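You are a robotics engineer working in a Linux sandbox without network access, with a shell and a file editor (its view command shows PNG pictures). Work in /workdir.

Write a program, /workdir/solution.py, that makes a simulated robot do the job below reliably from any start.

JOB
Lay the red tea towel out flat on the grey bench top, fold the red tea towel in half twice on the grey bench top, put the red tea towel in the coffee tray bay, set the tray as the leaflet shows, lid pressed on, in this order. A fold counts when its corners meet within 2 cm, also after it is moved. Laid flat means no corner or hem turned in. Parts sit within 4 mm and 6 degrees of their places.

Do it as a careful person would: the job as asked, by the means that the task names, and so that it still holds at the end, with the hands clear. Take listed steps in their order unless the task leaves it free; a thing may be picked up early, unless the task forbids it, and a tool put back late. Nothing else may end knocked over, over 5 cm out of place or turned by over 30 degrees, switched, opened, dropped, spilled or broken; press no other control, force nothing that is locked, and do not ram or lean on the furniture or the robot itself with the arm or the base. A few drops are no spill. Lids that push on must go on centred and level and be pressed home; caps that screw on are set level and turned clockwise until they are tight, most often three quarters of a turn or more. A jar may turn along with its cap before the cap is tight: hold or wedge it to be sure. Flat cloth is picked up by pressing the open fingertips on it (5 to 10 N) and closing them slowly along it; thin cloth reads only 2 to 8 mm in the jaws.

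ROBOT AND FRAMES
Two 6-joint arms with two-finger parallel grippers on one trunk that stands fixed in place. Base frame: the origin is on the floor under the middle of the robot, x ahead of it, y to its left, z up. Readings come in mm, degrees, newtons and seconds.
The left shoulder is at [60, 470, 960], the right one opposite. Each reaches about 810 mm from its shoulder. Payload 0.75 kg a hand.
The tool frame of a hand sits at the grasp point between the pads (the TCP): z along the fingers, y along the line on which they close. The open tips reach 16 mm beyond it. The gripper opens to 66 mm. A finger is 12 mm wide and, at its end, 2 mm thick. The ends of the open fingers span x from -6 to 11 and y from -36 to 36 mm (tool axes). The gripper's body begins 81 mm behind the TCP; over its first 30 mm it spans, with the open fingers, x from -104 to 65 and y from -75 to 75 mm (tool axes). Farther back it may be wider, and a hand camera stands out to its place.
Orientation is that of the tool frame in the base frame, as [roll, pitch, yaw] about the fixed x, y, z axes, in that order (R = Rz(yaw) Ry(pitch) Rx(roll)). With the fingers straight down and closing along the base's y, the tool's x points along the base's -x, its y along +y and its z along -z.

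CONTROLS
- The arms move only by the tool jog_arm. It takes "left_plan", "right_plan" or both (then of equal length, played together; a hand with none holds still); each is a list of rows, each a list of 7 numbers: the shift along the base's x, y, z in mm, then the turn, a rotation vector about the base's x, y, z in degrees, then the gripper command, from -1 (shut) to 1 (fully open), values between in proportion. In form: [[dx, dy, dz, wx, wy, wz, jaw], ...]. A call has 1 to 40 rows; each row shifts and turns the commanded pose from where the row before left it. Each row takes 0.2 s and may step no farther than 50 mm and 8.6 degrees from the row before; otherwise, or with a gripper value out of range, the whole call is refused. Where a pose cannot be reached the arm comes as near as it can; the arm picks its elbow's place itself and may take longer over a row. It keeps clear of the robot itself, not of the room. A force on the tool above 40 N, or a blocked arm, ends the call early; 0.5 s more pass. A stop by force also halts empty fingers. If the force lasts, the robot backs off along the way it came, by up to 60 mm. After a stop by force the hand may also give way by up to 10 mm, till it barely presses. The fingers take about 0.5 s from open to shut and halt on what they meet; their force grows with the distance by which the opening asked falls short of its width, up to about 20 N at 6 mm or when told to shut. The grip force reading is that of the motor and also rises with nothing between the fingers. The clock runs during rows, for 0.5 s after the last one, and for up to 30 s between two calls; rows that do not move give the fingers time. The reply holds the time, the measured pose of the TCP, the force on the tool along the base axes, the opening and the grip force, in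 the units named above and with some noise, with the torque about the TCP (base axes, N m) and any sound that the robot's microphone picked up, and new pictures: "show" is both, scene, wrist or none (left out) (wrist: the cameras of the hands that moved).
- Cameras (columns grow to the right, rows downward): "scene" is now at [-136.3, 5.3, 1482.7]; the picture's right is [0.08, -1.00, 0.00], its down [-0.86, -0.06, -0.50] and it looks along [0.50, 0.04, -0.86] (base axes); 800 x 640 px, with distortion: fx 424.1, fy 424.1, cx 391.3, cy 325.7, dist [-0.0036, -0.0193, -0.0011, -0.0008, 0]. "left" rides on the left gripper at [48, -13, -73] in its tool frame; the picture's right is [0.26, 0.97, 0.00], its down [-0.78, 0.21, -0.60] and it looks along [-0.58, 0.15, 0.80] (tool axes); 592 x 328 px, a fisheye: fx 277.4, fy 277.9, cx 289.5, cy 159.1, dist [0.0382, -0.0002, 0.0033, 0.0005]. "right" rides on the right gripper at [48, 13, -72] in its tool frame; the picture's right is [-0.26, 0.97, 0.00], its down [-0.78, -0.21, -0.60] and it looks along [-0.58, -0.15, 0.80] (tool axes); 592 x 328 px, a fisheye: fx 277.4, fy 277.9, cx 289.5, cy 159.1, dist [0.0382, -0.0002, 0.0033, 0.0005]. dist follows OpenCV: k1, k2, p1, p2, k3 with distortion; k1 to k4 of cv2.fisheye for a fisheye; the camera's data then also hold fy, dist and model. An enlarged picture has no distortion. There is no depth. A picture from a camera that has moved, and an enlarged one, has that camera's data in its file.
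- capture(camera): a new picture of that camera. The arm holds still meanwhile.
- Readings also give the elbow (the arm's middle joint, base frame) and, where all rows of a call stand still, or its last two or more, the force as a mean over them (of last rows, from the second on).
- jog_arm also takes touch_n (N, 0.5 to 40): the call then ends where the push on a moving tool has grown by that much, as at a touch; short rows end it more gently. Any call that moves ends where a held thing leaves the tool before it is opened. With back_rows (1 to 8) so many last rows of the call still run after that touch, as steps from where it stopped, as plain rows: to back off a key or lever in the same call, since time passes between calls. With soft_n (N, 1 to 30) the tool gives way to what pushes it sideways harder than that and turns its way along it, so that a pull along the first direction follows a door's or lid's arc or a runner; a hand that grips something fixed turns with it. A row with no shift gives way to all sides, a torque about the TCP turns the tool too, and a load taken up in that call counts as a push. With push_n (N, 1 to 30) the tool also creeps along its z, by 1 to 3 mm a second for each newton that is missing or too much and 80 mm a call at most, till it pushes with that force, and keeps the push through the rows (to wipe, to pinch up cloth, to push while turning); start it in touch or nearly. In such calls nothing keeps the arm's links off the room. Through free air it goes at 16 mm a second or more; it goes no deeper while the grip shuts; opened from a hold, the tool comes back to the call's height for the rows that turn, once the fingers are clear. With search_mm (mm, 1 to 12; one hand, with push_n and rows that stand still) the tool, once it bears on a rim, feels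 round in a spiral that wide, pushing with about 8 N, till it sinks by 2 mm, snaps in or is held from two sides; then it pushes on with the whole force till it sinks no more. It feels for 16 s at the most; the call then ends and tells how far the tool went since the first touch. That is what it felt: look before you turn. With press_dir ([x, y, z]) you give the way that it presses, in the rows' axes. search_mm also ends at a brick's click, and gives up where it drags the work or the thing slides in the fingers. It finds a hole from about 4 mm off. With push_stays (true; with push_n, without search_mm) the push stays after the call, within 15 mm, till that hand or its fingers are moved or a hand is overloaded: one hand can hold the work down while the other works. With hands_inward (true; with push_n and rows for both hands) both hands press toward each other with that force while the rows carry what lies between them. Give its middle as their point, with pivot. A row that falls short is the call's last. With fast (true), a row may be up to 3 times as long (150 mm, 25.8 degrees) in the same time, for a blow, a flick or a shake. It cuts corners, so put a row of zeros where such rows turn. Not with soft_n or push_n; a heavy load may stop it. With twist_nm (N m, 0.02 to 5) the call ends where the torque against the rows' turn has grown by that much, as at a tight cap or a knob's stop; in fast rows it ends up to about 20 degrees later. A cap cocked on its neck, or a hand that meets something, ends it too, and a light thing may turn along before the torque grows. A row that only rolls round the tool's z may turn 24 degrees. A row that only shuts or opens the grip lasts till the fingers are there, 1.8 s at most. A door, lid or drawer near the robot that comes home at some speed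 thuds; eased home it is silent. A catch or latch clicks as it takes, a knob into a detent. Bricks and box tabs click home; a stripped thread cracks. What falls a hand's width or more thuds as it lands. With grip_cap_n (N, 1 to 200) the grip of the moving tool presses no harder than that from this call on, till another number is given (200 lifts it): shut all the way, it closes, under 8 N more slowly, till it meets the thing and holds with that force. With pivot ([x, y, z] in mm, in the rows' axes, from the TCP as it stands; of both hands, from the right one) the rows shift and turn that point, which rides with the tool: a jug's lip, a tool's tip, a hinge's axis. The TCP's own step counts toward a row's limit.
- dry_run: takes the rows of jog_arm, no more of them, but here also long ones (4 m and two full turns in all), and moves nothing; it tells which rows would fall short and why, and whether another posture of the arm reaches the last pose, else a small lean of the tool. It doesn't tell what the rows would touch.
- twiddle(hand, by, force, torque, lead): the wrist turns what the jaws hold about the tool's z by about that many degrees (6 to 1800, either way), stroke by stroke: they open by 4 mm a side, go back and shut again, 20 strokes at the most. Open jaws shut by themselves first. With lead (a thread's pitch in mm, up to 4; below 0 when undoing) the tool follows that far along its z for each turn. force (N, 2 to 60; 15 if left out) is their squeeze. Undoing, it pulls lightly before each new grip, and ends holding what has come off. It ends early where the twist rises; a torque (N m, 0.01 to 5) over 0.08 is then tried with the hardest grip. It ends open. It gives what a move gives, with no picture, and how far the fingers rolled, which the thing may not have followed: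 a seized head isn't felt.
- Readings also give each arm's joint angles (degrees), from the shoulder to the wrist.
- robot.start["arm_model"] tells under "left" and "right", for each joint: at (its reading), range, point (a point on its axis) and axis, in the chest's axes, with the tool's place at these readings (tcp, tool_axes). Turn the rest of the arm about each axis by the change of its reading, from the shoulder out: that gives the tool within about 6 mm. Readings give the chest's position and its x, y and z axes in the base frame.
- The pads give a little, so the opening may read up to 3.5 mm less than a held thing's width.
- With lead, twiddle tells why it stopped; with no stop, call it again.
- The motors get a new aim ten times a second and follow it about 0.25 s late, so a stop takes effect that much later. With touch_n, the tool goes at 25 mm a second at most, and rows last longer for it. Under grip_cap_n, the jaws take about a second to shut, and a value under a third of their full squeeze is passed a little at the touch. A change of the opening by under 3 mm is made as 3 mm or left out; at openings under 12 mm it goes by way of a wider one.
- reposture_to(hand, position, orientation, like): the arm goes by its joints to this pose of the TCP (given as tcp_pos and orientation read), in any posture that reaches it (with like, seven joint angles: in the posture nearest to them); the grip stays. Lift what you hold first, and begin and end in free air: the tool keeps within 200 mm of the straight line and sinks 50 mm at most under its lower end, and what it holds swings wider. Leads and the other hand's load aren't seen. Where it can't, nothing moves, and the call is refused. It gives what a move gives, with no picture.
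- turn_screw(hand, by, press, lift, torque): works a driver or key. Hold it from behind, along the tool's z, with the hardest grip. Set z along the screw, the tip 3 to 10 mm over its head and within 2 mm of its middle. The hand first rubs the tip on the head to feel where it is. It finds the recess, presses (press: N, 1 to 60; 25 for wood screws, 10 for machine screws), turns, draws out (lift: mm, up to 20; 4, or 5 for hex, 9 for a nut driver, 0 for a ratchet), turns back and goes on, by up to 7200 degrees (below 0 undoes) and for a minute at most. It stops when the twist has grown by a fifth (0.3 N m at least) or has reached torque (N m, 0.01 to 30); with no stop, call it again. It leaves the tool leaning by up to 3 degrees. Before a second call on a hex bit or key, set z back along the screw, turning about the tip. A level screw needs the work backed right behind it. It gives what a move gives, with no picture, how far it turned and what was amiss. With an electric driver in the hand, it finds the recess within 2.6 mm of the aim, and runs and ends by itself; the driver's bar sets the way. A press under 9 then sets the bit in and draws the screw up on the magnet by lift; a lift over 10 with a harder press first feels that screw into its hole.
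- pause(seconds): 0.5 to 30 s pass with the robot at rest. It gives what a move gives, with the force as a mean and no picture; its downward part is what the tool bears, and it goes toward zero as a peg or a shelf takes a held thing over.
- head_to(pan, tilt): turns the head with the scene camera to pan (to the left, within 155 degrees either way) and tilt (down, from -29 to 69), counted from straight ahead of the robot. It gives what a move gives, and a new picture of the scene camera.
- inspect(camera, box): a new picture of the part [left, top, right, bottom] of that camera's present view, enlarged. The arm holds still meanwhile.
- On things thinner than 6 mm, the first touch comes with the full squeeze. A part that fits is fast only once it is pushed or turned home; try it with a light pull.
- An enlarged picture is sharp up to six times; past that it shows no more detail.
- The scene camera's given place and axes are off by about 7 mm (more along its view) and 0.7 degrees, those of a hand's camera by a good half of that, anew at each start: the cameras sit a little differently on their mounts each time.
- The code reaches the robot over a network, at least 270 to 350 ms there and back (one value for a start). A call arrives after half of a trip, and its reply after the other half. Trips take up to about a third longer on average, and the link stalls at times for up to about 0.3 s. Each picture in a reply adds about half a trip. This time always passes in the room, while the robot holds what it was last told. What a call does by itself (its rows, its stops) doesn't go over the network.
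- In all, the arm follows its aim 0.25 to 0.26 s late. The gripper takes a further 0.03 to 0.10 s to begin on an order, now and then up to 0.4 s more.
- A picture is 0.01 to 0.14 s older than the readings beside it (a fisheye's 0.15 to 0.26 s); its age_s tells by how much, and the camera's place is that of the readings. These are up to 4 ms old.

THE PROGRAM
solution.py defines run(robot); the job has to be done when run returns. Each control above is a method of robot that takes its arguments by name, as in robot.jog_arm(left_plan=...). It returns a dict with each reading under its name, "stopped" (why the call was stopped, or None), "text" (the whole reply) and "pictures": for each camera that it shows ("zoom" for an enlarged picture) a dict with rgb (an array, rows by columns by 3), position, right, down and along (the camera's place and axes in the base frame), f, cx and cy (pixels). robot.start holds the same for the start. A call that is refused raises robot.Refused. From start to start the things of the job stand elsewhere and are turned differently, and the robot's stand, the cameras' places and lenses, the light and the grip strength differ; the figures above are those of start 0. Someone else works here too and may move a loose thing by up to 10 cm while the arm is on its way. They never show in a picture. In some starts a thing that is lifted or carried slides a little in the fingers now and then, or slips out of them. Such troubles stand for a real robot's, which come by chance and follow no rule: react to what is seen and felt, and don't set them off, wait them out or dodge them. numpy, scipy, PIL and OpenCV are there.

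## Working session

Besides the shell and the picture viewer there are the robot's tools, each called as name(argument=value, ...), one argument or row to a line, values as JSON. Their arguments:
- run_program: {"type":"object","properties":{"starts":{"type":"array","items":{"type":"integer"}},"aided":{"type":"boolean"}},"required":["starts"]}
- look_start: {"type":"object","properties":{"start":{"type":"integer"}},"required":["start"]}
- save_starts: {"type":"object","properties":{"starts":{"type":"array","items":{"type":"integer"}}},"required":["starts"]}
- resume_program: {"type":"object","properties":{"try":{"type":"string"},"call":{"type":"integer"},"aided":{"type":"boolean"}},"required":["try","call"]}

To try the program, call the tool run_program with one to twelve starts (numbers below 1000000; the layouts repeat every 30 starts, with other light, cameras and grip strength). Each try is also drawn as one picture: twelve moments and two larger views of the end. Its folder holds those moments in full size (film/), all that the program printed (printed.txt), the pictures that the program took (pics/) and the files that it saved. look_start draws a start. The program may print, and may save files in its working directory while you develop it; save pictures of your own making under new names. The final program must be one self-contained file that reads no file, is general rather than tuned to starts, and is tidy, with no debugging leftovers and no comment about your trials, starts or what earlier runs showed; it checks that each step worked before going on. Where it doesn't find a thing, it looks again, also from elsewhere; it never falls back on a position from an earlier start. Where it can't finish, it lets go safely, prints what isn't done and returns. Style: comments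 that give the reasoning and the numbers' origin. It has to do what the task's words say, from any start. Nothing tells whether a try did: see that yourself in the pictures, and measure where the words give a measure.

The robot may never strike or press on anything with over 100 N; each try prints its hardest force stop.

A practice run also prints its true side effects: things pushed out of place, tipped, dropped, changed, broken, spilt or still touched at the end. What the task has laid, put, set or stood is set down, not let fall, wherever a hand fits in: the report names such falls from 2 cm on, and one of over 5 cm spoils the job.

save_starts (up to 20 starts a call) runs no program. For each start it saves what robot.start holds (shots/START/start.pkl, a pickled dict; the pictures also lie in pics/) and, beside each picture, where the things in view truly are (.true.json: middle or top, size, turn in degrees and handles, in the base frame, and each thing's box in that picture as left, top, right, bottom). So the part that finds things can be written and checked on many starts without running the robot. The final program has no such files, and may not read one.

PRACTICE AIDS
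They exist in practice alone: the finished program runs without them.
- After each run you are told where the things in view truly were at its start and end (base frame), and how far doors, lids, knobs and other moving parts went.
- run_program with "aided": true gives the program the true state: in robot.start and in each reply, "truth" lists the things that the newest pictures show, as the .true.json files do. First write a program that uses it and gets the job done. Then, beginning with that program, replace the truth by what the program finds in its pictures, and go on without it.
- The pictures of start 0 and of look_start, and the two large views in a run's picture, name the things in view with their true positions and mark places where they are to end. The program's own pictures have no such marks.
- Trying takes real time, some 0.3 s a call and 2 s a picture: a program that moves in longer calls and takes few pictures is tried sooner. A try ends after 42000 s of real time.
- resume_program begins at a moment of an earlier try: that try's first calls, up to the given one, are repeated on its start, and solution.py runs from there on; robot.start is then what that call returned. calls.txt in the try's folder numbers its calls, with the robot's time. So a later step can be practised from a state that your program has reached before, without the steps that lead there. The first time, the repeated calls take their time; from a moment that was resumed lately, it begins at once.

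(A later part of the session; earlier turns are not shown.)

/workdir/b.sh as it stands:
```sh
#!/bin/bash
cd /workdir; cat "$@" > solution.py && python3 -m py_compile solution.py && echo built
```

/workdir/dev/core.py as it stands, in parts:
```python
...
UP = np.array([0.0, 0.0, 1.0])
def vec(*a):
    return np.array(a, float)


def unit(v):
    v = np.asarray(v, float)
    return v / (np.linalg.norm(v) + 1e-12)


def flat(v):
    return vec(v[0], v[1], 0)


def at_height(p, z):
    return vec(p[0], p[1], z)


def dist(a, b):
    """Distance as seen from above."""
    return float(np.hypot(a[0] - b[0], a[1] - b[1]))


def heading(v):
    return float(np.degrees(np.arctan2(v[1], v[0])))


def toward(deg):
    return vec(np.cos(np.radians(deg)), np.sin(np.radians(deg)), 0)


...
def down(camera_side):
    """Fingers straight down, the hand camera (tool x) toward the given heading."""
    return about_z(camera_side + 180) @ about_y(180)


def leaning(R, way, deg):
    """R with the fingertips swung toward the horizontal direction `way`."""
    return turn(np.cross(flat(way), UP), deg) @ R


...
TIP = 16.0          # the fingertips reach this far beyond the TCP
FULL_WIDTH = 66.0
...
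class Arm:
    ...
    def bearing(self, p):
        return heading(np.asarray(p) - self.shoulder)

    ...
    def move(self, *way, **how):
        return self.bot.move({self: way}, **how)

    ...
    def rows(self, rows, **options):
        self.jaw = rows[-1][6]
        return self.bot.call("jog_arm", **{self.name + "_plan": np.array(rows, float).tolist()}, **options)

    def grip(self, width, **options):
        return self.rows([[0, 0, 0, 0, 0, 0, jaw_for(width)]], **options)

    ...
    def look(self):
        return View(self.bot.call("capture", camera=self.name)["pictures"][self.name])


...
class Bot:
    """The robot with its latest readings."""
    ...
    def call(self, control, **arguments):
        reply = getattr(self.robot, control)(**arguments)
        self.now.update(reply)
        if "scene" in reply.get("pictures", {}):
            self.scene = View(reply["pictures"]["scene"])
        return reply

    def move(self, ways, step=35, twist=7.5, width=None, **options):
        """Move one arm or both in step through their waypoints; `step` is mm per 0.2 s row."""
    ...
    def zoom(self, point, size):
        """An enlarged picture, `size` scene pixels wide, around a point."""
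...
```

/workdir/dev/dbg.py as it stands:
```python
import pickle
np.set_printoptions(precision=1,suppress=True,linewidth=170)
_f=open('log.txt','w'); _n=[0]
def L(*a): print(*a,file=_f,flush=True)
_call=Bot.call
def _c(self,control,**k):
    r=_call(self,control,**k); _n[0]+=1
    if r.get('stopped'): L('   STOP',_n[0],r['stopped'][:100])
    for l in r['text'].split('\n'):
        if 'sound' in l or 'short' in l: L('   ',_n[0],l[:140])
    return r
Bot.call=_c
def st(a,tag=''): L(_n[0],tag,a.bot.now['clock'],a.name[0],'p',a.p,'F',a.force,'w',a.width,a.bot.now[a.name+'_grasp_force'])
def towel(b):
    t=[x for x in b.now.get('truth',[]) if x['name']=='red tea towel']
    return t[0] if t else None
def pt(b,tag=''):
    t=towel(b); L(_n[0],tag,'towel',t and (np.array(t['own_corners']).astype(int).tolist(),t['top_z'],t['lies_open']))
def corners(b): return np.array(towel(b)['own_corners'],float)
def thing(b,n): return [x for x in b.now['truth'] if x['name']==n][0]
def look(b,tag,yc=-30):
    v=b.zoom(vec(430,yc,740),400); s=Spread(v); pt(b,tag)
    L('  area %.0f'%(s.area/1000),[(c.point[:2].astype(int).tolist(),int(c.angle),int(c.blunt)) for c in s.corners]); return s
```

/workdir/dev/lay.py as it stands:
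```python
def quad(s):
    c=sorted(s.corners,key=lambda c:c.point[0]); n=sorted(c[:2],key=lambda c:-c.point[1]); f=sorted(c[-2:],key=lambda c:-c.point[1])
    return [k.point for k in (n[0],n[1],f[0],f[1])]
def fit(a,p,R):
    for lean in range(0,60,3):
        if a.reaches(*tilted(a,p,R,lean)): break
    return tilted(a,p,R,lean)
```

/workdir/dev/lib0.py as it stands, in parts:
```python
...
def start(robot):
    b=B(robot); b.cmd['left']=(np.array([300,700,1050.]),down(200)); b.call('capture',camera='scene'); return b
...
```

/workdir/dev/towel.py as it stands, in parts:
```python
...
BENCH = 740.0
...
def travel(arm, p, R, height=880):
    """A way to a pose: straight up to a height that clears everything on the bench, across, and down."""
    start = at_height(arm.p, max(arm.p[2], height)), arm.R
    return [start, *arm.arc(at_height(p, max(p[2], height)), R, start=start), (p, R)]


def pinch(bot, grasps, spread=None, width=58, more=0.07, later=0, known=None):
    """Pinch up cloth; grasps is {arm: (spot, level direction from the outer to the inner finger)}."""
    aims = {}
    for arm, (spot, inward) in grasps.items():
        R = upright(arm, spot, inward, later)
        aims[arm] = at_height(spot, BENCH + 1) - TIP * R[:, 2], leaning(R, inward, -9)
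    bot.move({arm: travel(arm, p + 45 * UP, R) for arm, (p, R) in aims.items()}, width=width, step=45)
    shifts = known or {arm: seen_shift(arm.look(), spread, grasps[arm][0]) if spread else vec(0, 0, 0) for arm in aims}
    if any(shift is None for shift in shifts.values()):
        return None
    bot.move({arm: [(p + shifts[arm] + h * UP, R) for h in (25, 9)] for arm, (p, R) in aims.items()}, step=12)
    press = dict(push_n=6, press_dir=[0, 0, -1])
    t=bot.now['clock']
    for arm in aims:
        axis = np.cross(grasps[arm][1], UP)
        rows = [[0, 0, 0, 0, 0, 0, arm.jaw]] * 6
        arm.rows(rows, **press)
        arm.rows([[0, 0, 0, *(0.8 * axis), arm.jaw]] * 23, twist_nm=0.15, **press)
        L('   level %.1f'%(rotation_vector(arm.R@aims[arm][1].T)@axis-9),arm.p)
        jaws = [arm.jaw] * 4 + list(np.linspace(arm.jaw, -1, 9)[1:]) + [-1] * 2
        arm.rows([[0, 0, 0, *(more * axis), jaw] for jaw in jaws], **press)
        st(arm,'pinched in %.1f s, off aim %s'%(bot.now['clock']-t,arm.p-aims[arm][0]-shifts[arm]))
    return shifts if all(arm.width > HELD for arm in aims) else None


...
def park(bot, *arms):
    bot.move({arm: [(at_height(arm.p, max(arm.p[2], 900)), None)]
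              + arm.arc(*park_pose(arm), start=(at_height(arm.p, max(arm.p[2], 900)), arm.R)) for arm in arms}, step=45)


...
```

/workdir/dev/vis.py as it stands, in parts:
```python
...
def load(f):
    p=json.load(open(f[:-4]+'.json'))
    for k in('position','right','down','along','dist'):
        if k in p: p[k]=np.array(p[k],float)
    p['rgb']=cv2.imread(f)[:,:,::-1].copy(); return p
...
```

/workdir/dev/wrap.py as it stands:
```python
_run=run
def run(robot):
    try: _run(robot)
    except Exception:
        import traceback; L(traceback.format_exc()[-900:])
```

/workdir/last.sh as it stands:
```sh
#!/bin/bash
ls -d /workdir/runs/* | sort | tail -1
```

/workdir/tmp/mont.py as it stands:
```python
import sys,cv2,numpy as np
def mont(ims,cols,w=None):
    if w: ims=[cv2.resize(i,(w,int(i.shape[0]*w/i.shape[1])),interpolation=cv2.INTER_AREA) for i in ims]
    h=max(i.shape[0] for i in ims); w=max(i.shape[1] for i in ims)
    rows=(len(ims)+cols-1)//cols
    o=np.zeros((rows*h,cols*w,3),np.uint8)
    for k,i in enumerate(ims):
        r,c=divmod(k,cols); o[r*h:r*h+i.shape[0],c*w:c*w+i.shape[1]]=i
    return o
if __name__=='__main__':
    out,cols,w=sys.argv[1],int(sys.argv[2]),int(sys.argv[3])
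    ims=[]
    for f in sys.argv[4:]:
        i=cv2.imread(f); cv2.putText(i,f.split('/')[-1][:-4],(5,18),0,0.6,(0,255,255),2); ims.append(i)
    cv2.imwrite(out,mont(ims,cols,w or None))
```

View /workdir/tmp/m.png

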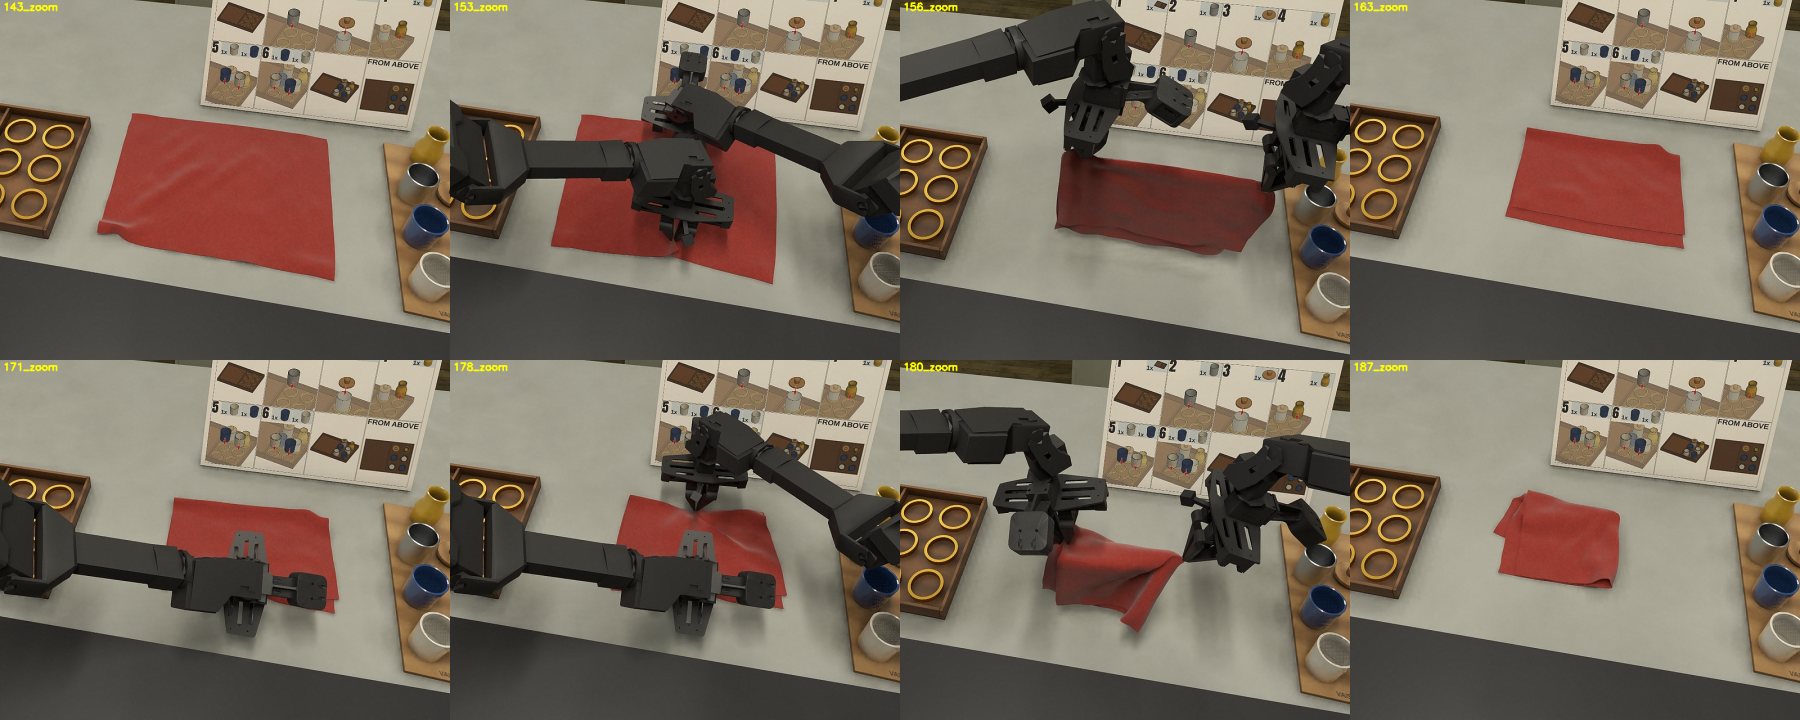

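```bash
cd /workdir && awk '/^def carrier\(/{f=1} /^def run\(/{f=0} f' runs/035_start2/solution.py; python3 - <<'E'
import pickle
s=pickle.load(open('shots/2/start.pkl','rb'))
print(s.keys()); print(s['text'][:1500])
E
```

```text
def carrier(b,apart=0,extra=0):
    l,r=b.left,b.right; h0=heading(l.p-r.p); half=dist(l.p,r.p)/2+extra/2
    side={a:heading(a.R[:,1])+90 for a in (l,r)}
    def poses(c,h,z,half=half):
        out={}
        for a in (l,r):
            p=at_height(c+a.side*half*toward(h),z); R=leaning(down(side[a]+h-h0),-a.side*toward(h),apart)
            for lean in range(0,60,3):
                if a.reaches(*tilted(a,p,R,lean)): break
            out[a]=tilted(a,p,R,lean)
        return out
    def go(*pts,**k):
        P=[poses(*q) for q in pts]; b.move({a:[w[a] for w in P] for a in (l,r)},**k)
    return go,(l.p+r.p)/2,h0
dict_keys(['stopped', 'text', 'clock', 'left_tcp_pos', 'left_orientation', 'left_ft_force', 'left_torque', 'left_gripper_width', 'left_grasp_force', 'left_joint angles', 'left_elbow', 'right_tcp_pos', 'right_orientation', 'right_ft_force', 'right_torque', 'right_gripper_width', 'right_grasp_force', 'right_joint angles', 'right_elbow', 'chest position', 'chest axes', 'head pan, tilt', 'pictures', 'arm_model'])
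clock: 0.0
left_tcp_pos: [259.0, 129.1, 1087.7]
left_orientation: [179.1, -0.7, 179.8]
left_ft_force: [-0.7, 0.4, 0.1]
left_torque: [0.02, -0.01, 0.01]
left_gripper_width: 66.1
left_grasp_force: 0.1
left_joint angles: [59.7, 8.1, 0.0, 74.5, 0.2, 98.6, 59.4]
left_elbow: [111.2, 383.0, 1249.0]
right_tcp_pos: [334.4, -111.5, 1029.5]
right_orientation: [-179.0, -0.8, -179.6]
right_ft_force: [0.5, 0.6, -0.3]
right_torque: [-0.01, 0.01, 0.01]
right_gripper_width: 66.1
right_grasp_force: 0.1
right_joint angles: [52.5, 19.5, 0.0, 69.4, 0.0, 92.5, 52.1]
right_elbow: [155.0, -345.9, 1223.0]
chest position: [-0.1, -0.0, 959.9]
chest axes: [[1.0, 0.0, 0.0], [0.0, 1.0, 0.0], [0.0, 0.0, 1.0]]
head pan, tilt: [1.5, 52.1]
```

View /workdir/runs/035_start2/film.png

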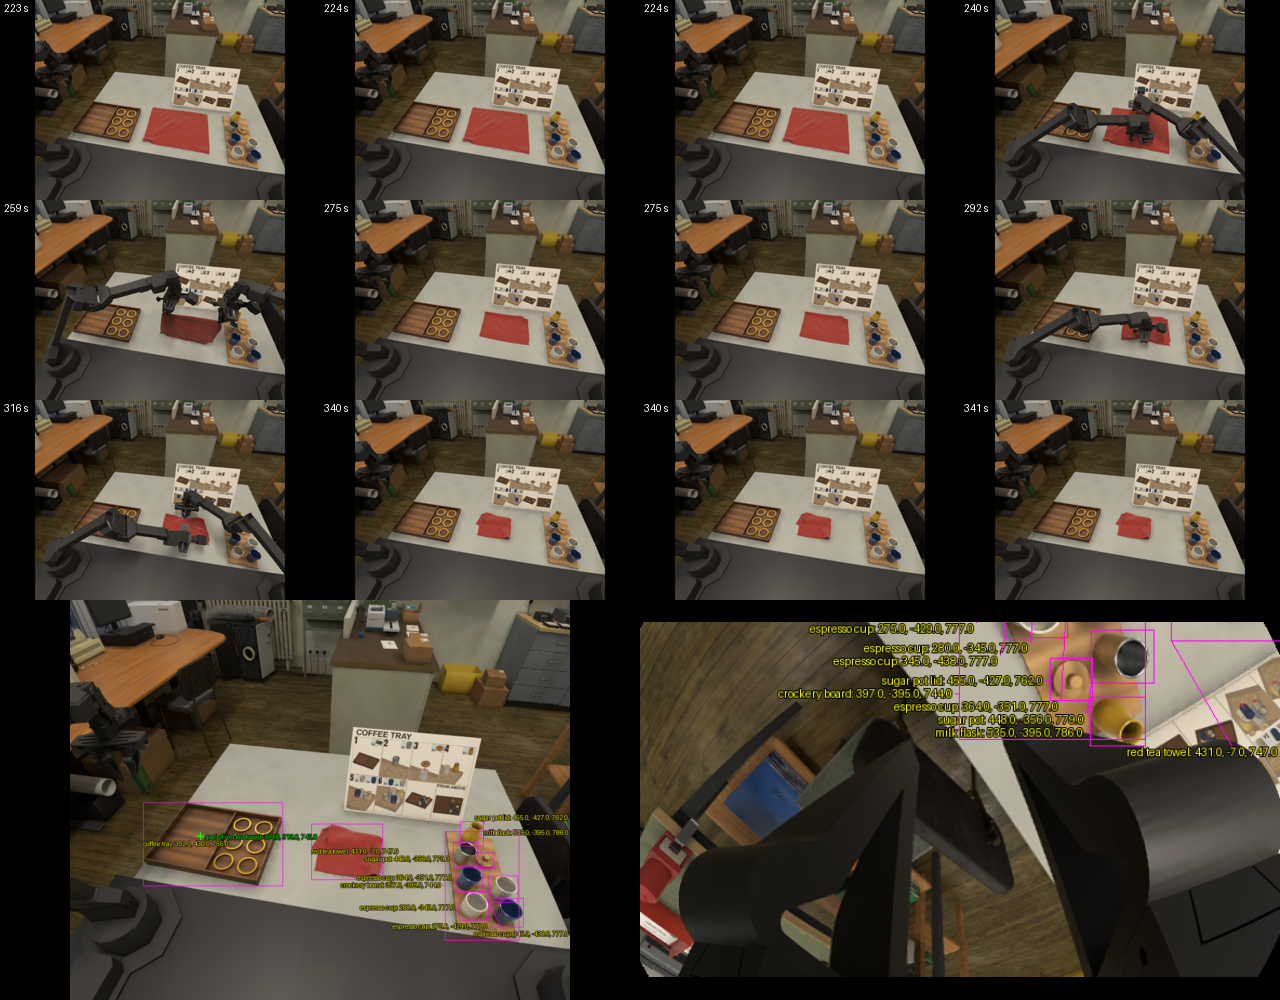

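```bash
cd /workdir && cat >> dev/lay.py <<'E'
def carrier(b,apart=0,extra=0):
    l,r=b.left,b.right; h0=heading(l.p-r.p); half=dist(l.p,r.p)/2+extra/2
    side={a:heading(a.R[:,1])+90 for a in (l,r)}
    def poses(c,h,z,half=half):
        out={}
        for a in (l,r):
            p=at_height(c+a.side*half*toward(h),z); R=leaning(down(side[a]+h-h0),-a.side*toward(h),apart)
            out[a]=fit(a,p,R)
        return out
    def go(*pts,**k):
        P=[poses(*q) for q in pts]; b.move({a:[w[a] for w in P] for a in (l,r)},**k)
    return go,(l.p+r.p)/2,h0
E
cat > dev/e.py <<'E'
def run(robot):
    b=Bot(robot); l,r=b.left,b.right; b.call('capture',camera='scene')
    K={l:vec(9,-3,0),r:vec(8,-1,0)}
    s=look(b,'start'); nl,nr,fl,fr=quad(s); m={l:(nl+nr)/2,r:(fl+fr)/2}; u=unit(m[l]-m[r]); n=np.cross(u,UP)
    G={a:(m[a]-u*a.side*18,n) for a in (l,r)}
    sh=pinch(b,G,s,width=50,more=-0.03,later=-90,known=K); b.call('pause',seconds=1); b.zoom(vec(430,-30,740),400); pt(b); L('call',_n[0])
    go,c,h=carrier(b,extra=12); h=h%360
    go((c,h,830),(c,h,965),(vec(410,60,0),180,975),step=20); st(l); st(r); b.zoom(vec(430,-30,800),400); pt(b)
    go(*[(vec(410,y,0),180,z) for y,z in ((70,965),(60,940),(-20,850),(-95,778),(-115,770))],step=15); st(l); st(r); pt(b)
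    b.move({a:[(a.p,None)] for a in (l,r)},width=40); b.call('pause',seconds=0.5)
    b.move({a:[(a.p+vec(0,0,40),None)] for a in (l,r)},step=12); park(b,l,r)
    s=look(b,'folded'); L('call',_n[0])
E
./b.sh dev/core.py dev/towel.py dev/dbg.py dev/lay.py dev/e.py dev/wrap.py
cat > z.sh <<'E'
#!/bin/bash
# z.sh n cols width [kind]: log of newest run + montage of its last n zooms
cd /workdir; d=$(./last.sh); cat $d/log.txt | cut -c1-190; python3 tmp/mont.py tmp/m.png ${2:-3} ${3:-520} $(ls $d/pics/*${4-zoom}.png | tail -${1:-6})
E
chmod +x z.sh
```

```text
built
```

resume_program(
  try="runs/032_start2",
  call=106,
  aided=true,
)

```text
start 2: the program ran to its end; ended at 281 s after 20 calls; force stops 0; side effects: none; picture: runs/038_start2/film.png
truly, at the start (base frame, mm): red tea towel middle [332.0, 327.0, 761.0], its own corners [[353.0, 397.0, 743.0], [428.0, 305.0, 763.0], [341.0, 194.0, 741.0], [248.0, 415.0, 741.0]], 26% lying open; grey bench top top [575.0, 10.0, 740.0], turned -90.0 degrees; coffee tray bay top [395.0, -17.0, 745.0], turned -90.0 degrees; espresso cup middle [280.0, -345.0, 777.0], turned -94.0 degrees; espresso cup middle [364.0, -351.0, 777.0], turned -94.0 degrees; espresso cup middle [275.0, -429.0, 777.0], turned -94.0 degrees; espresso cup middle [345.0, -438.0, 777.0], turned 4.0 degrees; sugar pot middle [448.0, -356.0, 779.0], turned -94.0 degrees; milk flask middle [535.0, -395.0, 786.0], turned 73.0 degrees; sugar pot lid middle [455.0, -427.0, 762.0], turned 178.0 degrees; coffee tray middle [395.0, -100.0, 755.0], turned -90.0 degrees; crockery board middle [397.0, -395.0, 744.0], turned -94.0 degrees; leaflet middle [705.0, -180.0, 873.0], turned -90.0 degrees
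truly, at the end (base frame, mm): red tea towel middle [410.0, -37.0, 743.0], its own corners [[252.0, 60.0, 760.0], [276.0, 53.0, 741.0], [571.0, 27.0, 741.0], [541.0, 72.0, 741.0]], 52% lying open; grey bench top top [575.0, 10.0, 740.0], turned -90.0 degrees; coffee tray bay top [394.0, 513.0, 745.0], turned -91.0 degrees; espresso cup middle [280.0, -345.0, 777.0], turned -94.0 degrees; espresso cup middle [364.0, -351.0, 777.0], turned -94.0 degrees; espresso cup middle [275.0, -429.0, 777.0], turned -94.0 degrees; espresso cup middle [345.0, -438.0, 777.0], turned 4.0 degrees; sugar pot middle [448.0, -356.0, 779.0], turned -94.0 degrees; milk flask middle [535.0, -395.0, 786.0], turned 73.0 degrees; sugar pot lid middle [455.0, -427.0, 762.0], turned 178.0 degrees; coffee tray middle [392.0, 430.0, 755.0], turned -91.0 degrees; crockery board middle [397.0, -395.0, 744.0], turned -94.0 degrees
```

```bash
cd /workdir && ./z.sh 3
```

```text
2 start towel ([[282, 170, 749], [269, -213, 741], [561, -225, 741], [564, 167, 741]], 757.0, 0.98)
  area 118 [([563, 169], 92, 2), ([282, 178], 90, 4), ([262, -218], 91, 1), ([559, -229], 94, 2)]
    3 right hand out of reach, approached as far as the arm can: row 21 (row 21: the arm would meet the other arm; short by 6.0 mm and 0.0 degrees
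    4 right hand out of reach, approached as far as the arm can: row 9 (row 9: joint 2 at its end (1 is at the shoulder); short by 12.0 mm and 0.0
   level 6.8 [305.3 -32.9 762.9]
7 pinched in 14.7 s, off aim [ 6.7 -9.   2. ] 247.6 l p [306.2 -32.6 759. ] F [ 0.9 -2.9 10.1] w 2.1 27.1
   STOP 9 stopped in row 13 (right hand): the torque grew by the amount asked; the commanded pose is now the m
   level 0.6 [538.9 -30.2 763.2]
    10 right hand out of reach, approached as far as the arm can: row 9 (row 9: the arm would meet the robot's body; short by 0.0 mm and 0.0 degree
10 pinched in 24.4 s, off aim [-1.   3.4  7.9] 257.3 r p [542.3 -26.6 762.8] F [-6.9 -8.8  7.5] w 16.4 0.2
12  towel ([[268, 156, 741], [280, -200, 741], [576, -197, 741], [563, 167, 742]], 758.0, 0.94)
call 12
13  264.2 l p [288.7  58.7 979.7] F [ 5.7 -7.   0.1] w 2.1 27.2
13  264.2 r p [526.3  56.1 959.1] F [2.6 3.6 2.3] w 2.4 12.3
14  towel ([[241, 49, 782], [267, 45, 781], [554, 46, 780], [527, 67, 749]], 977.0, 0.07)
15  270.2 l p [ 287.8 -113.5  772.9] F [0.2 1.3 3. ] w 2.1 27.1
15  270.2 r p [ 536.5 -117.2  769.7] F [-3.9 -1.1  0.7] w 2.4 11.4
15  towel ([[252, 61, 761], [277, 53, 741], [571, 26, 741], [541, 72, 741]], 771.0, 0.49)
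20 folded towel ([[252, 60, 760], [276, 53, 741], [571, 27, 741], [541, 72, 741]], 760.0, 0.52)
  area 62 [([566, 28], 153, 0), ([530, 72], 116, 6), ([252, 60], 89, 2), ([261, -132], 97, 2), ([563, -136], 89, 6), ([569, -49], 179, 0)]
call 20
```

View /workdir/tmp/m.png

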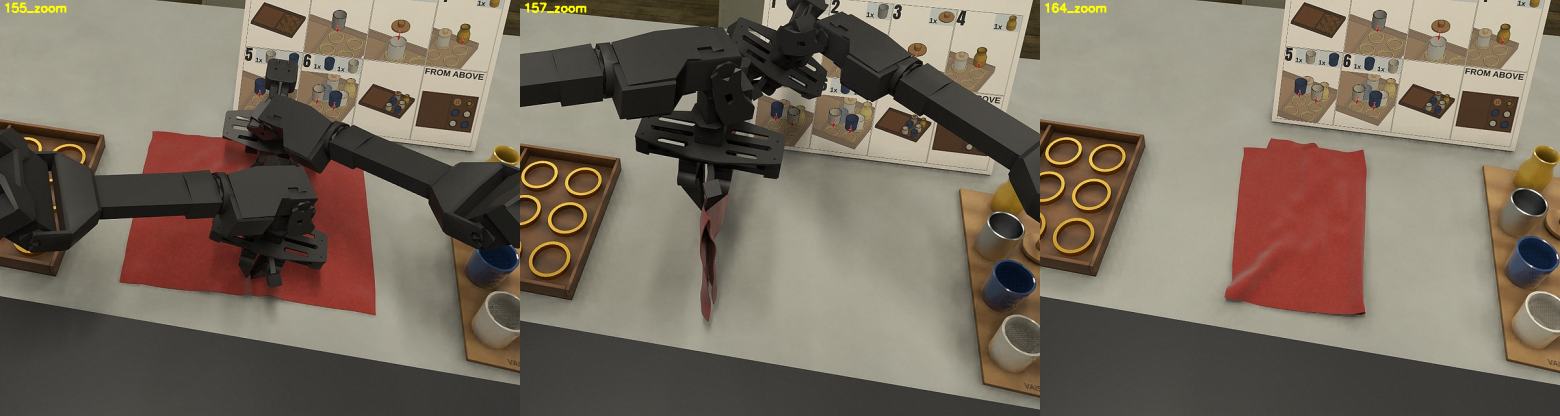

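```bash
cd /workdir; cat > dev/e.py <<'E'
def drag(b,a,spot,shift,push=3):
    R=leaning(down(a.bearing(spot)+180),toward(a.bearing(spot)),25); p=at_height(spot,BENCH+3)-TIP*R[:,2]
    a.move(*travel(a,p+25*UP,R),width=0,step=45); a.go(p+8*UP,R,step=10)
    a.rows([[0,0,0,0,0,0,-1]]*8,push_n=push,press_dir=[0,0,-1]); st(a,'down'); pt(b)
    n=int(np.linalg.norm(shift)/3)+1
    a.rows([[*(shift/n),0,0,0,-1]]*n,push_n=push,press_dir=[0,0,-1]); st(a,'dragged'); pt(b)
    a.go(a.p+40*UP); park(b,a)
def run(robot):
    b=Bot(robot); l,r=b.left,b.right; b.call('capture',camera='scene')
    b.zoom(vec(410,-30,740),220); pt(b)
    drag(b,l,vec(545,0,0),vec(-25,42,0)); b.zoom(vec(410,-30,740),220); pt(b)
    drag(b,l,vec(300,30,0),vec(22,-5,0)); b.zoom(vec(410,-30,740),220); pt(b)
E
./b.sh dev/core.py dev/towel.py dev/dbg.py dev/lay.py dev/e.py dev/wrap.py
```

```text
built
```

resume_program(
  try="runs/038_start2",
  call=126,
  aided=true,
)

```text
start 2: the program ran to its end; ended at 321 s after 16 calls; force stops 0; side effects: none; picture: runs/039_start2/film.png
truly, at the start (base frame, mm): red tea towel middle [332.0, 327.0, 761.0], its own corners [[353.0, 397.0, 743.0], [428.0, 305.0, 763.0], [341.0, 194.0, 741.0], [248.0, 415.0, 741.0]], 26% lying open; grey bench top top [575.0, 10.0, 740.0], turned -90.0 degrees; coffee tray bay top [395.0, -17.0, 745.0], turned -90.0 degrees; espresso cup middle [280.0, -345.0, 777.0], turned -94.0 degrees; espresso cup middle [364.0, -351.0, 777.0], turned -94.0 degrees; espresso cup middle [275.0, -429.0, 777.0], turned -94.0 degrees; espresso cup middle [345.0, -438.0, 777.0], turned 4.0 degrees; sugar pot middle [448.0, -356.0, 779.0], turned -94.0 degrees; milk flask middle [535.0, -395.0, 786.0],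 turned 73.0 degrees; sugar pot lid middle [455.0, -427.0, 762.0], turned 178.0 degrees; coffee tray middle [395.0, -100.0, 755.0], turned -90.0 degrees; crockery board middle [397.0, -395.0, 744.0], turned -94.0 degrees; leaflet middle [705.0, -180.0, 873.0], turned -90.0 degrees
truly, at the end (base frame, mm): red tea towel middle [404.0, -25.0, 743.0], its own corners [[245.0, 57.0, 748.0], [270.0, 48.0, 741.0], [549.0, 66.0, 741.0], [510.0, 105.0, 741.0]], 52% lying open; grey bench top top [575.0, 10.0, 740.0], turned -90.0 degrees; coffee tray bay top [394.0, 513.0, 745.0], turned -91.0 degrees; espresso cup middle [280.0, -345.0, 777.0], turned -94.0 degrees; espresso cup middle [364.0, -351.0, 777.0], turned -94.0 degrees; espresso cup middle [275.0, -429.0, 777.0], turned -94.0 degrees; espresso cup middle [345.0, -438.0, 777.0], turned 4.0 degrees; sugar pot middle [448.0, -356.0, 779.0], turned -94.0 degrees; milk flask middle [535.0, -395.0, 786.0], turned 73.0 degrees; sugar pot lid middle [455.0, -427.0, 762.0], turned 178.0 degrees; coffee tray middle [392.0, 430.0, 755.0], turned -91.0 degrees; crockery board middle [397.0, -395.0, 744.0], turned -94.0 degrees
```

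```bash
cd /workdir && ./z.sh 3
```

```text
2  towel ([[252, 60, 760], [276, 53, 741], [571, 27, 741], [541, 72, 741]], 760.0, 0.52)
5 down 291.9 l p [548.    3.4 763.6] F [-4.   3.3  5.2] w 0.0 20.8
5  towel ([[253, 61, 760], [277, 53, 741], [573, 24, 741], [543, 70, 741]], 760.0, 0.52)
6 dragged 296.1 l p [524.8  38.5 763.2] F [ 6.  -6.5  6. ] w 0.0 20.8
6  towel ([[240, 54, 760], [265, 49, 741], [546, 64, 741], [507, 102, 741]], 760.0, 0.52)
9  towel ([[236, 51, 760], [261, 47, 741], [549, 66, 741], [509, 105, 741]], 760.0, 0.52)
12 down 311.7 l p [299.7  31.4 764.9] F [-1.6  3.5  5.3] w 0.0 20.4
12  towel ([[239, 53, 757], [262, 46, 741], [549, 66, 741], [509, 105, 741]], 760.0, 0.52)
13 dragged 314.1 l p [315.8  22.6 764.8] F [-4.7  4.2  5. ] w 0.0 20.2
13  towel ([[267, 61, 741], [279, 39, 741], [549, 66, 741], [510, 105, 741]], 767.0, 0.51)
16  towel ([[245, 57, 748], [270, 48, 741], [549, 66, 741], [510, 105, 741]], 762.0, 0.52)
```

View /workdir/tmp/m.png

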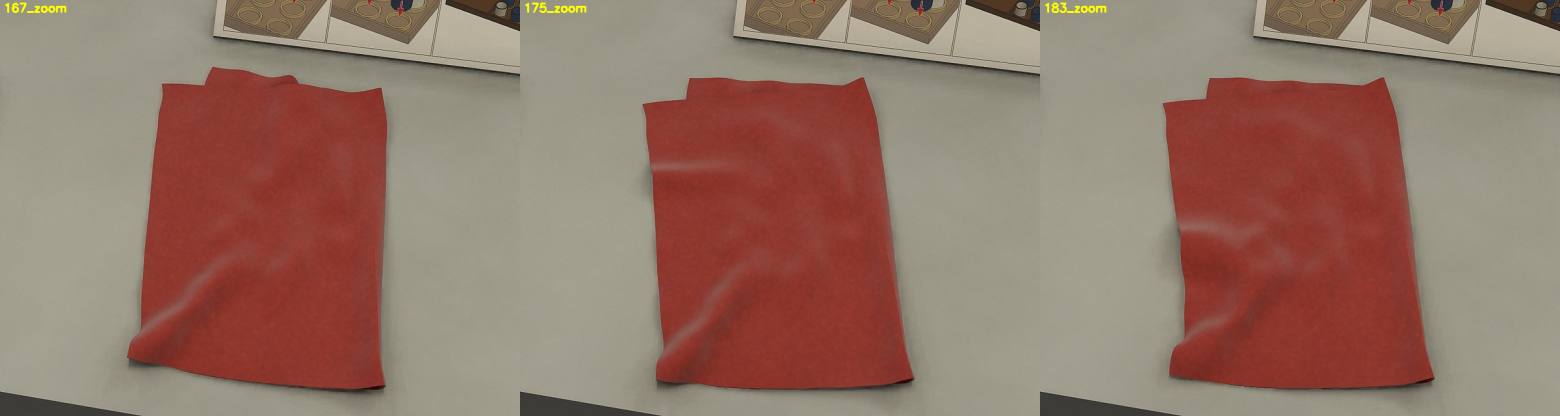

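```bash
cd /workdir; tail -22 runs/033_start2/log.txt | cut -c1-170; python3 tmp/mont.py tmp/m.png 3 600 $(ls runs/033_start2/pics/*zoom.png | tail -3)
```

```text
call 13
14  257.3 l p [472.3 137.3 927.7] F [-5.6  4.2 -0.5] w 2.4 26.7
14  257.3 r p [ 464.4 -196.2  916.4] F [-1.3  0.5 -3. ] w 2.4 27.1
15  towel ([[466, 175, 785], [460, -217, 774], [478, -219, 774], [481, 169, 785]], 927.0, 0.16)
16  262.5 l p [297.6 137.6 767.8] F [ 4.2 -3.8 -2.2] w 2.4 27.0
16  262.5 r p [ 291.1 -195.8  771.1] F [ 3.3  2.6 -2.4] w 2.4 27.6
16  towel ([[425, 171, 741], [406, -225, 741], [418, -225, 742], [429, 167, 742]], 773.0, 0.49)
21 folded towel ([[426, 170, 741], [407, -225, 741], [419, -225, 742], [429, 166, 744]], 760.0, 0.5)
  area 56 [([428, 175], 87, 5), ([289, 171], 93, 1), ([274, -220], 88, 3), ([414, -231], 94, 3)]
call 21
   STOP 27 stopped in row 14 (left hand): the torque grew by the amount asked; the commanded pose is now the me
   level 0.6 [352.6 -28.2 761.3]
28 pinched in 11.3 s, off aim [ 2.4 -9.   3. ] 294.6 l p [354.2 -35.2 760. ] F [-0.1 -1.5  9.2] w 1.8 27.1
29  towel ([[424, 168, 741], [407, -217, 741], [420, -212, 743], [430, 153, 744]], 766.0, 0.46)
call 29
30  298.4 l p [375.8   1.3 977.7] F [-5.6  9.  -2.6] w 1.8 26.9
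31  towel ([[375, 81, 741], [362, -59, 741], [440, -9, 774], [405, 20, 766]], 974.0, 0.12)
32  304.1 l p [374.6 216.6 769.9] F [ 4.4 -3.9 -2. ] w 1.8 26.8
32  towel ([[382, 117, 741], [347, -17, 741], [430, 36, 741], [398, 56, 741]], 787.0, 0.27)
36 folded2 towel ([[382, 117, 741], [348, -19, 741], [431, 35, 741], [398, 56, 741]], 786.0, 0.27)
  area 31 [([455, 229], 89, 5), ([347, 235], 128, 7), ([280, 58], 125, 6), ([341, -18], 87, 2), ([426, 40], 158, 0), ([454, 92], 134, 4)]
call 36
```

View /workdir/tmp/m.png

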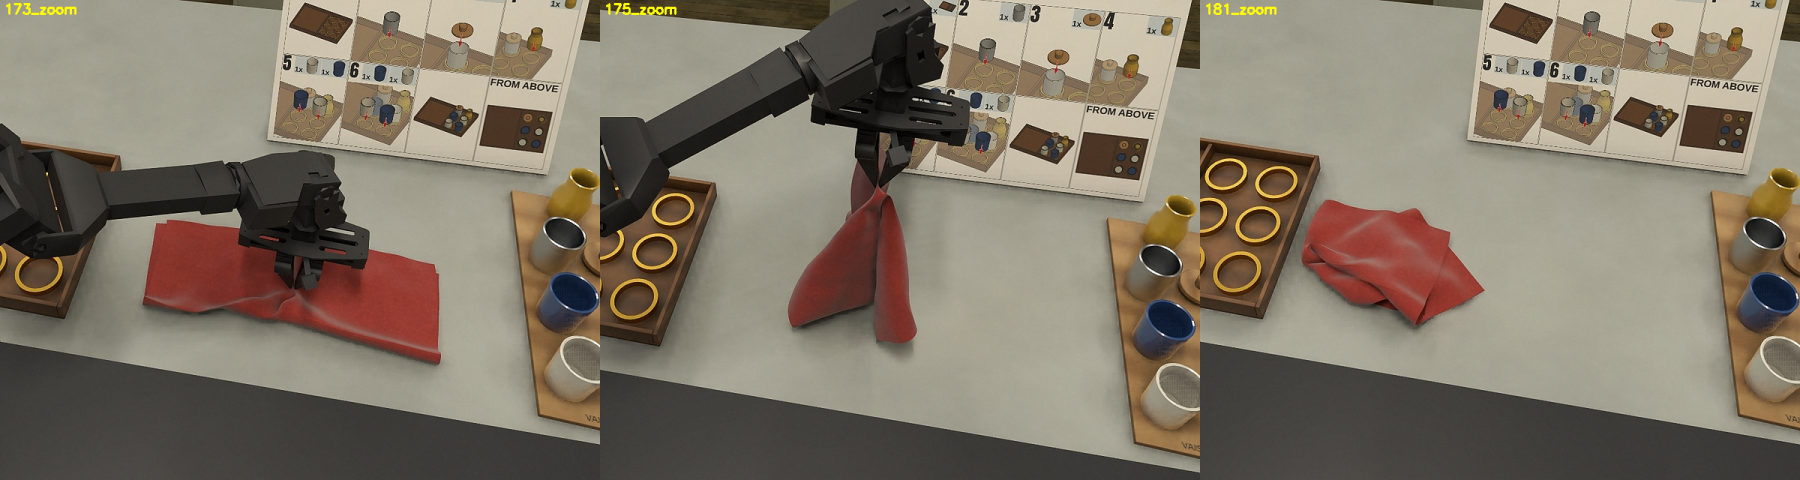

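```bash
cd /workdir && python3 - <<'E'
s=open('dev/towel.py').read()
s=s.replace("later=0, known=None):","later=0, known=None, push=6):")
s=s.replace("""        arm.rows([[0, 0, 0, *(more * axis), jaw] for jaw in jaws], **press)""","""        arm.rows([[0, 0, 0, *(more * axis), jaw] for jaw in jaws], **dict(press, push_n=push))""")
open('dev/towel.py','w').write(s)
E
cat > dev/e.py <<'E'
def run(robot):
    b=Bot(robot); l,r=b.left,b.right; b.call('capture',camera='scene')
    s=look(b,'start'); nl,nr,fl,fr=quad(s); u=unit(nl+fl-nr-fr); c=(nl+nr+fl+fr)/4
    sh=pinch(b,{l:(c,u)},s,width=66,more=-0.03,known={l:vec(5,-2,0)},push=14); b.zoom(vec(380,-30,740),300); pt(b); L('call',_n[0])
    l.move((l.p+vec(0,0,60),None),(l.p+vec(20,30,225),None),step=20); st(l); b.zoom(vec(380,-30,800),300); pt(b)
    l.move(*[(at_height(l.p,z)+vec(0,dy,0),None) for dy,z in ((10,935),(80,855),(150,778),(165,770))],step=15); st(l); pt(b)
    l.grip(40); l.go(l.p+40*UP,step=12); park(b,l)
    b.zoom(vec(380,50,740),220); pt(b); L('call',_n[0])
E
./b.sh dev/core.py dev/towel.py dev/dbg.py dev/lay.py dev/e.py dev/wrap.py
```

```text
built
```

resume_program(
  try="runs/033_start2",
  call=127,
  aided=true,
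)

```text
start 2: the program ran to its end; ended at 308 s after 15 calls; force stops 0; side effects: none; picture: runs/040_start2/film.png
truly, at the start (base frame, mm): red tea towel middle [332.0, 327.0, 761.0], its own corners [[353.0, 397.0, 743.0], [428.0, 305.0, 763.0], [341.0, 194.0, 741.0], [248.0, 415.0, 741.0]], 26% lying open; grey bench top top [575.0, 10.0, 740.0], turned -90.0 degrees; coffee tray bay top [395.0, -17.0, 745.0], turned -90.0 degrees; espresso cup middle [280.0, -345.0, 777.0], turned -94.0 degrees; espresso cup middle [364.0, -351.0, 777.0], turned -94.0 degrees; espresso cup middle [275.0, -429.0, 777.0], turned -94.0 degrees; espresso cup middle [345.0, -438.0, 777.0], turned 4.0 degrees; sugar pot middle [448.0, -356.0, 779.0], turned -94.0 degrees; milk flask middle [535.0, -395.0, 786.0], turned 73.0 degrees; sugar pot lid middle [455.0, -427.0, 762.0], turned 178.0 degrees; coffee tray middle [395.0, -100.0, 755.0], turned -90.0 degrees; crockery board middle [397.0, -395.0, 744.0], turned -94.0 degrees; leaflet middle [705.0, -180.0, 873.0], turned -90.0 degrees
truly, at the end (base frame, mm): red tea towel middle [364.0, 76.0, 759.0], its own corners [[395.0, 121.0, 741.0], [291.0, -62.0, 747.0], [432.0, 16.0, 741.0], [401.0, 43.0, 741.0]], 23% lying open; grey bench top top [575.0, 10.0, 740.0], turned -90.0 degrees; coffee tray bay top [394.0, 513.0, 745.0], turned -91.0 degrees; espresso cup middle [280.0, -345.0, 777.0], turned -94.0 degrees; espresso cup middle [364.0, -351.0, 777.0], turned -94.0 degrees; espresso cup middle [275.0, -429.0, 777.0], turned -94.0 degrees; espresso cup middle [345.0, -438.0, 777.0], turned 4.0 degrees; sugar pot middle [448.0, -356.0, 779.0], turned -94.0 degrees; milk flask middle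 [535.0, -395.0, 786.0], turned 73.0 degrees; sugar pot lid middle [455.0, -427.0, 762.0], turned 178.0 degrees; coffee tray middle [392.0, 430.0, 755.0], turned -91.0 degrees; crockery board middle [397.0, -395.0, 744.0], turned -94.0 degrees
```

```bash
cd /workdir && ./z.sh 3
```

```text
2 start towel ([[426, 170, 741], [407, -225, 741], [419, -225, 742], [429, 166, 744]], 760.0, 0.5)
  area 56 [([428, 175], 87, 5), ([289, 171], 93, 1), ([274, -220], 88, 3), ([414, -231], 94, 3)]
   STOP 6 stopped in row 13 (left hand): the torque grew by the amount asked; the commanded pose is now the me
   level -0.7 [360.4 -28.8 760.7]
7 pinched in 10.3 s, off aim [10.  -8.5  3. ] 290.7 l p [366.8 -36.7 760. ] F [ 2.2 -1.  15. ] w 9.8 26.4
8  towel ([[429, 143, 741], [409, -217, 741], [421, -218, 742], [432, 137, 743]], 777.0, 0.43)
call 8
9  294.5 l p [379.2  -0.1 954.5] F [-1.1  1.3 -3.9] w 9.4 26.5
10  towel ([[394, 110, 741], [380, -107, 741], [423, -20, 753], [402, 16, 763]], 953.0, 0.15)
11  299.6 l p [378.2 165.4 780.5] F [ 4.2 -5.3 -3.3] w 9.4 26.1
11  towel ([[395, 121, 741], [297, -63, 751], [431, 16, 741], [401, 44, 741]], 802.0, 0.22)
15  towel ([[395, 121, 741], [291, -62, 747], [432, 16, 741], [401, 43, 741]], 802.0, 0.23)
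call 15
```

View /workdir/tmp/m.png

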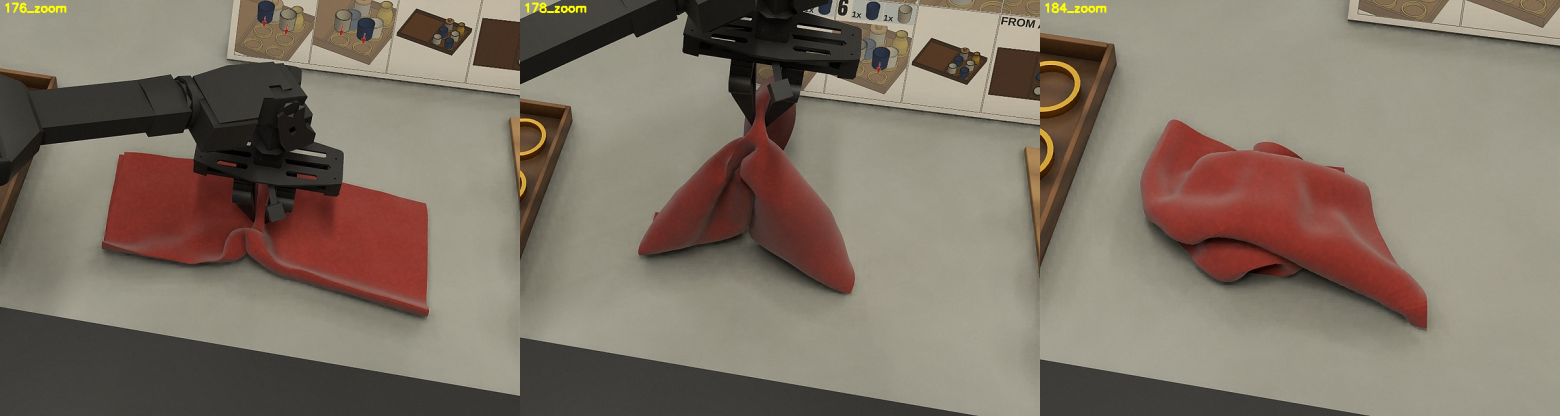

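```bash
cd /workdir
python3 - <<'E'
s=open('dev/towel.py').read()
s=s.replace("known=None, push=6):","known=None, push=6, sweep=0.0):")
s=s.replace("""        arm.rows([[0, 0, 0, *(more * axis), jaw] for jaw in jaws], **dict(press, push_n=push))""",
"""        steps = -np.diff([arm.jaw] + jaws) * FULL_WIDTH / 4 * sweep
        arm.rows([[*(step * grasps[arm][1]), *(more * axis), jaw] for step, jaw in zip(steps, jaws)], **dict(press, push_n=push))""")
open('dev/towel.py','w').write(s)
E
cat > dev/e.py <<'E'
def run(robot):
    b=Bot(robot); l,r=b.left,b.right; b.call('capture',camera='scene')
    s=look(b,'start'); nl,nr,fl,fr=quad(s); c={r:nl,l:fl}; e={r:unit(nr-nl),l:unit(fr-fl)}; n={r:np.cross(UP,e[r]),l:-np.cross(UP,e[l])}
    G={a:(c[a]+30*e[a]+12*n[a],n[a]) for a in (l,r)}
    sh=pinch(b,G,s,width=56,sweep=1); b.zoom(vec(430,-30,740),400); pt(b); L('call',_n[0])
    off={a:flat(c[a]-a.p) for a in (l,r)}; L(off[l],off[r]); R={a:a.R for a in (l,r)}; half=dist(l.p,r.p)/2+4; X=400
    def go(*pts,**k): b.move({a:[fit(a,vec(X+a.side*half,y,z),R[a]) for y,z in pts] for a in (l,r)},**k)
    go((135,800),(100,950),(100,1140),(140,1140),step=25); st(l); st(r); b.call('pause',seconds=1); b.zoom(vec(400,100,900),400); pt(b)
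    go((135,1115),(115,1085),(10,990),(-100,915),step=15); st(l); st(r); b.zoom(vec(400,30,800),400); pt(b); L('call',_n[0])
    C=corners(b); low=C[C[:,2]<760]; T={l:low[np.argmax(low[:,0])]-off[l],r:low[np.argmin(low[:,0])]-off[r]}
    b.move({a:[fit(a,at_height(T[a],z)+vec(0,dy,0),R[a]) for dy,z in ((-130,900),(-50,850),(-5,810))] for a in (l,r)},step=15); b.zoom(vec(400,30,800),400); pt(b)
    b.move({a:[fit(a,at_height(T[a],768),R[a])] for a in (l,r)},step=10); st(l); st(r); b.zoom(vec(400,30,800),400); pt(b)
    b.move({a:[(a.p,None)] for a in (l,r)},width=40); b.call('pause',seconds=0.5)
    b.move({a:[(a.p+vec(15*a.side,0,40),None)] for a in (l,r)},step=12); park(b,l,r)
    b.zoom(vec(400,30,740),250); pt(b); L('call',_n[0])
E
./b.sh dev/core.py dev/towel.py dev/dbg.py dev/lay.py dev/e.py dev/wrap.py
```

```text
built
```

resume_program(
  try="runs/032_start2",
  call=106,
  aided=true,
)

```text
start 2: the program ran to its end; ended at 285 s after 27 calls; force stops 0; side effects: none; picture: runs/041_start2/film.png
truly, at the start (base frame, mm): red tea towel middle [332.0, 327.0, 761.0], its own corners [[353.0, 397.0, 743.0], [428.0, 305.0, 763.0], [341.0, 194.0, 741.0], [248.0, 415.0, 741.0]], 26% lying open; grey bench top top [575.0, 10.0, 740.0], turned -90.0 degrees; coffee tray bay top [395.0, -17.0, 745.0], turned -90.0 degrees; espresso cup middle [280.0, -345.0, 777.0], turned -94.0 degrees; espresso cup middle [364.0, -351.0, 777.0], turned -94.0 degrees; espresso cup middle [275.0, -429.0, 777.0], turned -94.0 degrees; espresso cup middle [345.0, -438.0, 777.0], turned 4.0 degrees; sugar pot middle [448.0, -356.0, 779.0], turned -94.0 degrees; milk flask middle [535.0, -395.0, 786.0], turned 73.0 degrees; sugar pot lid middle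 [455.0, -427.0, 762.0], turned 178.0 degrees; coffee tray middle [395.0, -100.0, 755.0], turned -90.0 degrees; crockery board middle [397.0, -395.0, 744.0], turned -94.0 degrees; leaflet middle [705.0, -180.0, 873.0], turned -90.0 degrees
truly, at the end (base frame, mm): red tea towel middle [406.0, 9.0, 744.0], its own corners [[274.0, 99.0, 743.0], [251.0, 82.0, 741.0], [542.0, 100.0, 741.0], [542.0, 97.0, 756.0]], 49% lying open; grey bench top top [575.0, 10.0, 740.0], turned -90.0 degrees; coffee tray bay top [394.0, 513.0, 745.0], turned -91.0 degrees; espresso cup middle [280.0, -345.0, 777.0], turned -94.0 degrees; espresso cup middle [364.0, -351.0, 777.0], turned -94.0 degrees; espresso cup middle [275.0, -429.0, 777.0], turned -94.0 degrees; espresso cup middle [345.0, -438.0, 777.0], turned 4.0 degrees; sugar pot middle [448.0, -356.0, 779.0], turned -94.0 degrees; milk flask middle [535.0, -395.0, 786.0], turned 73.0 degrees; sugar pot lid middle [455.0, -427.0, 762.0], turned 178.0 degrees; coffee tray middle [392.0, 430.0, 755.0], turned -91.0 degrees; crockery board middle [397.0, -395.0, 744.0], turned -94.0 degrees
```

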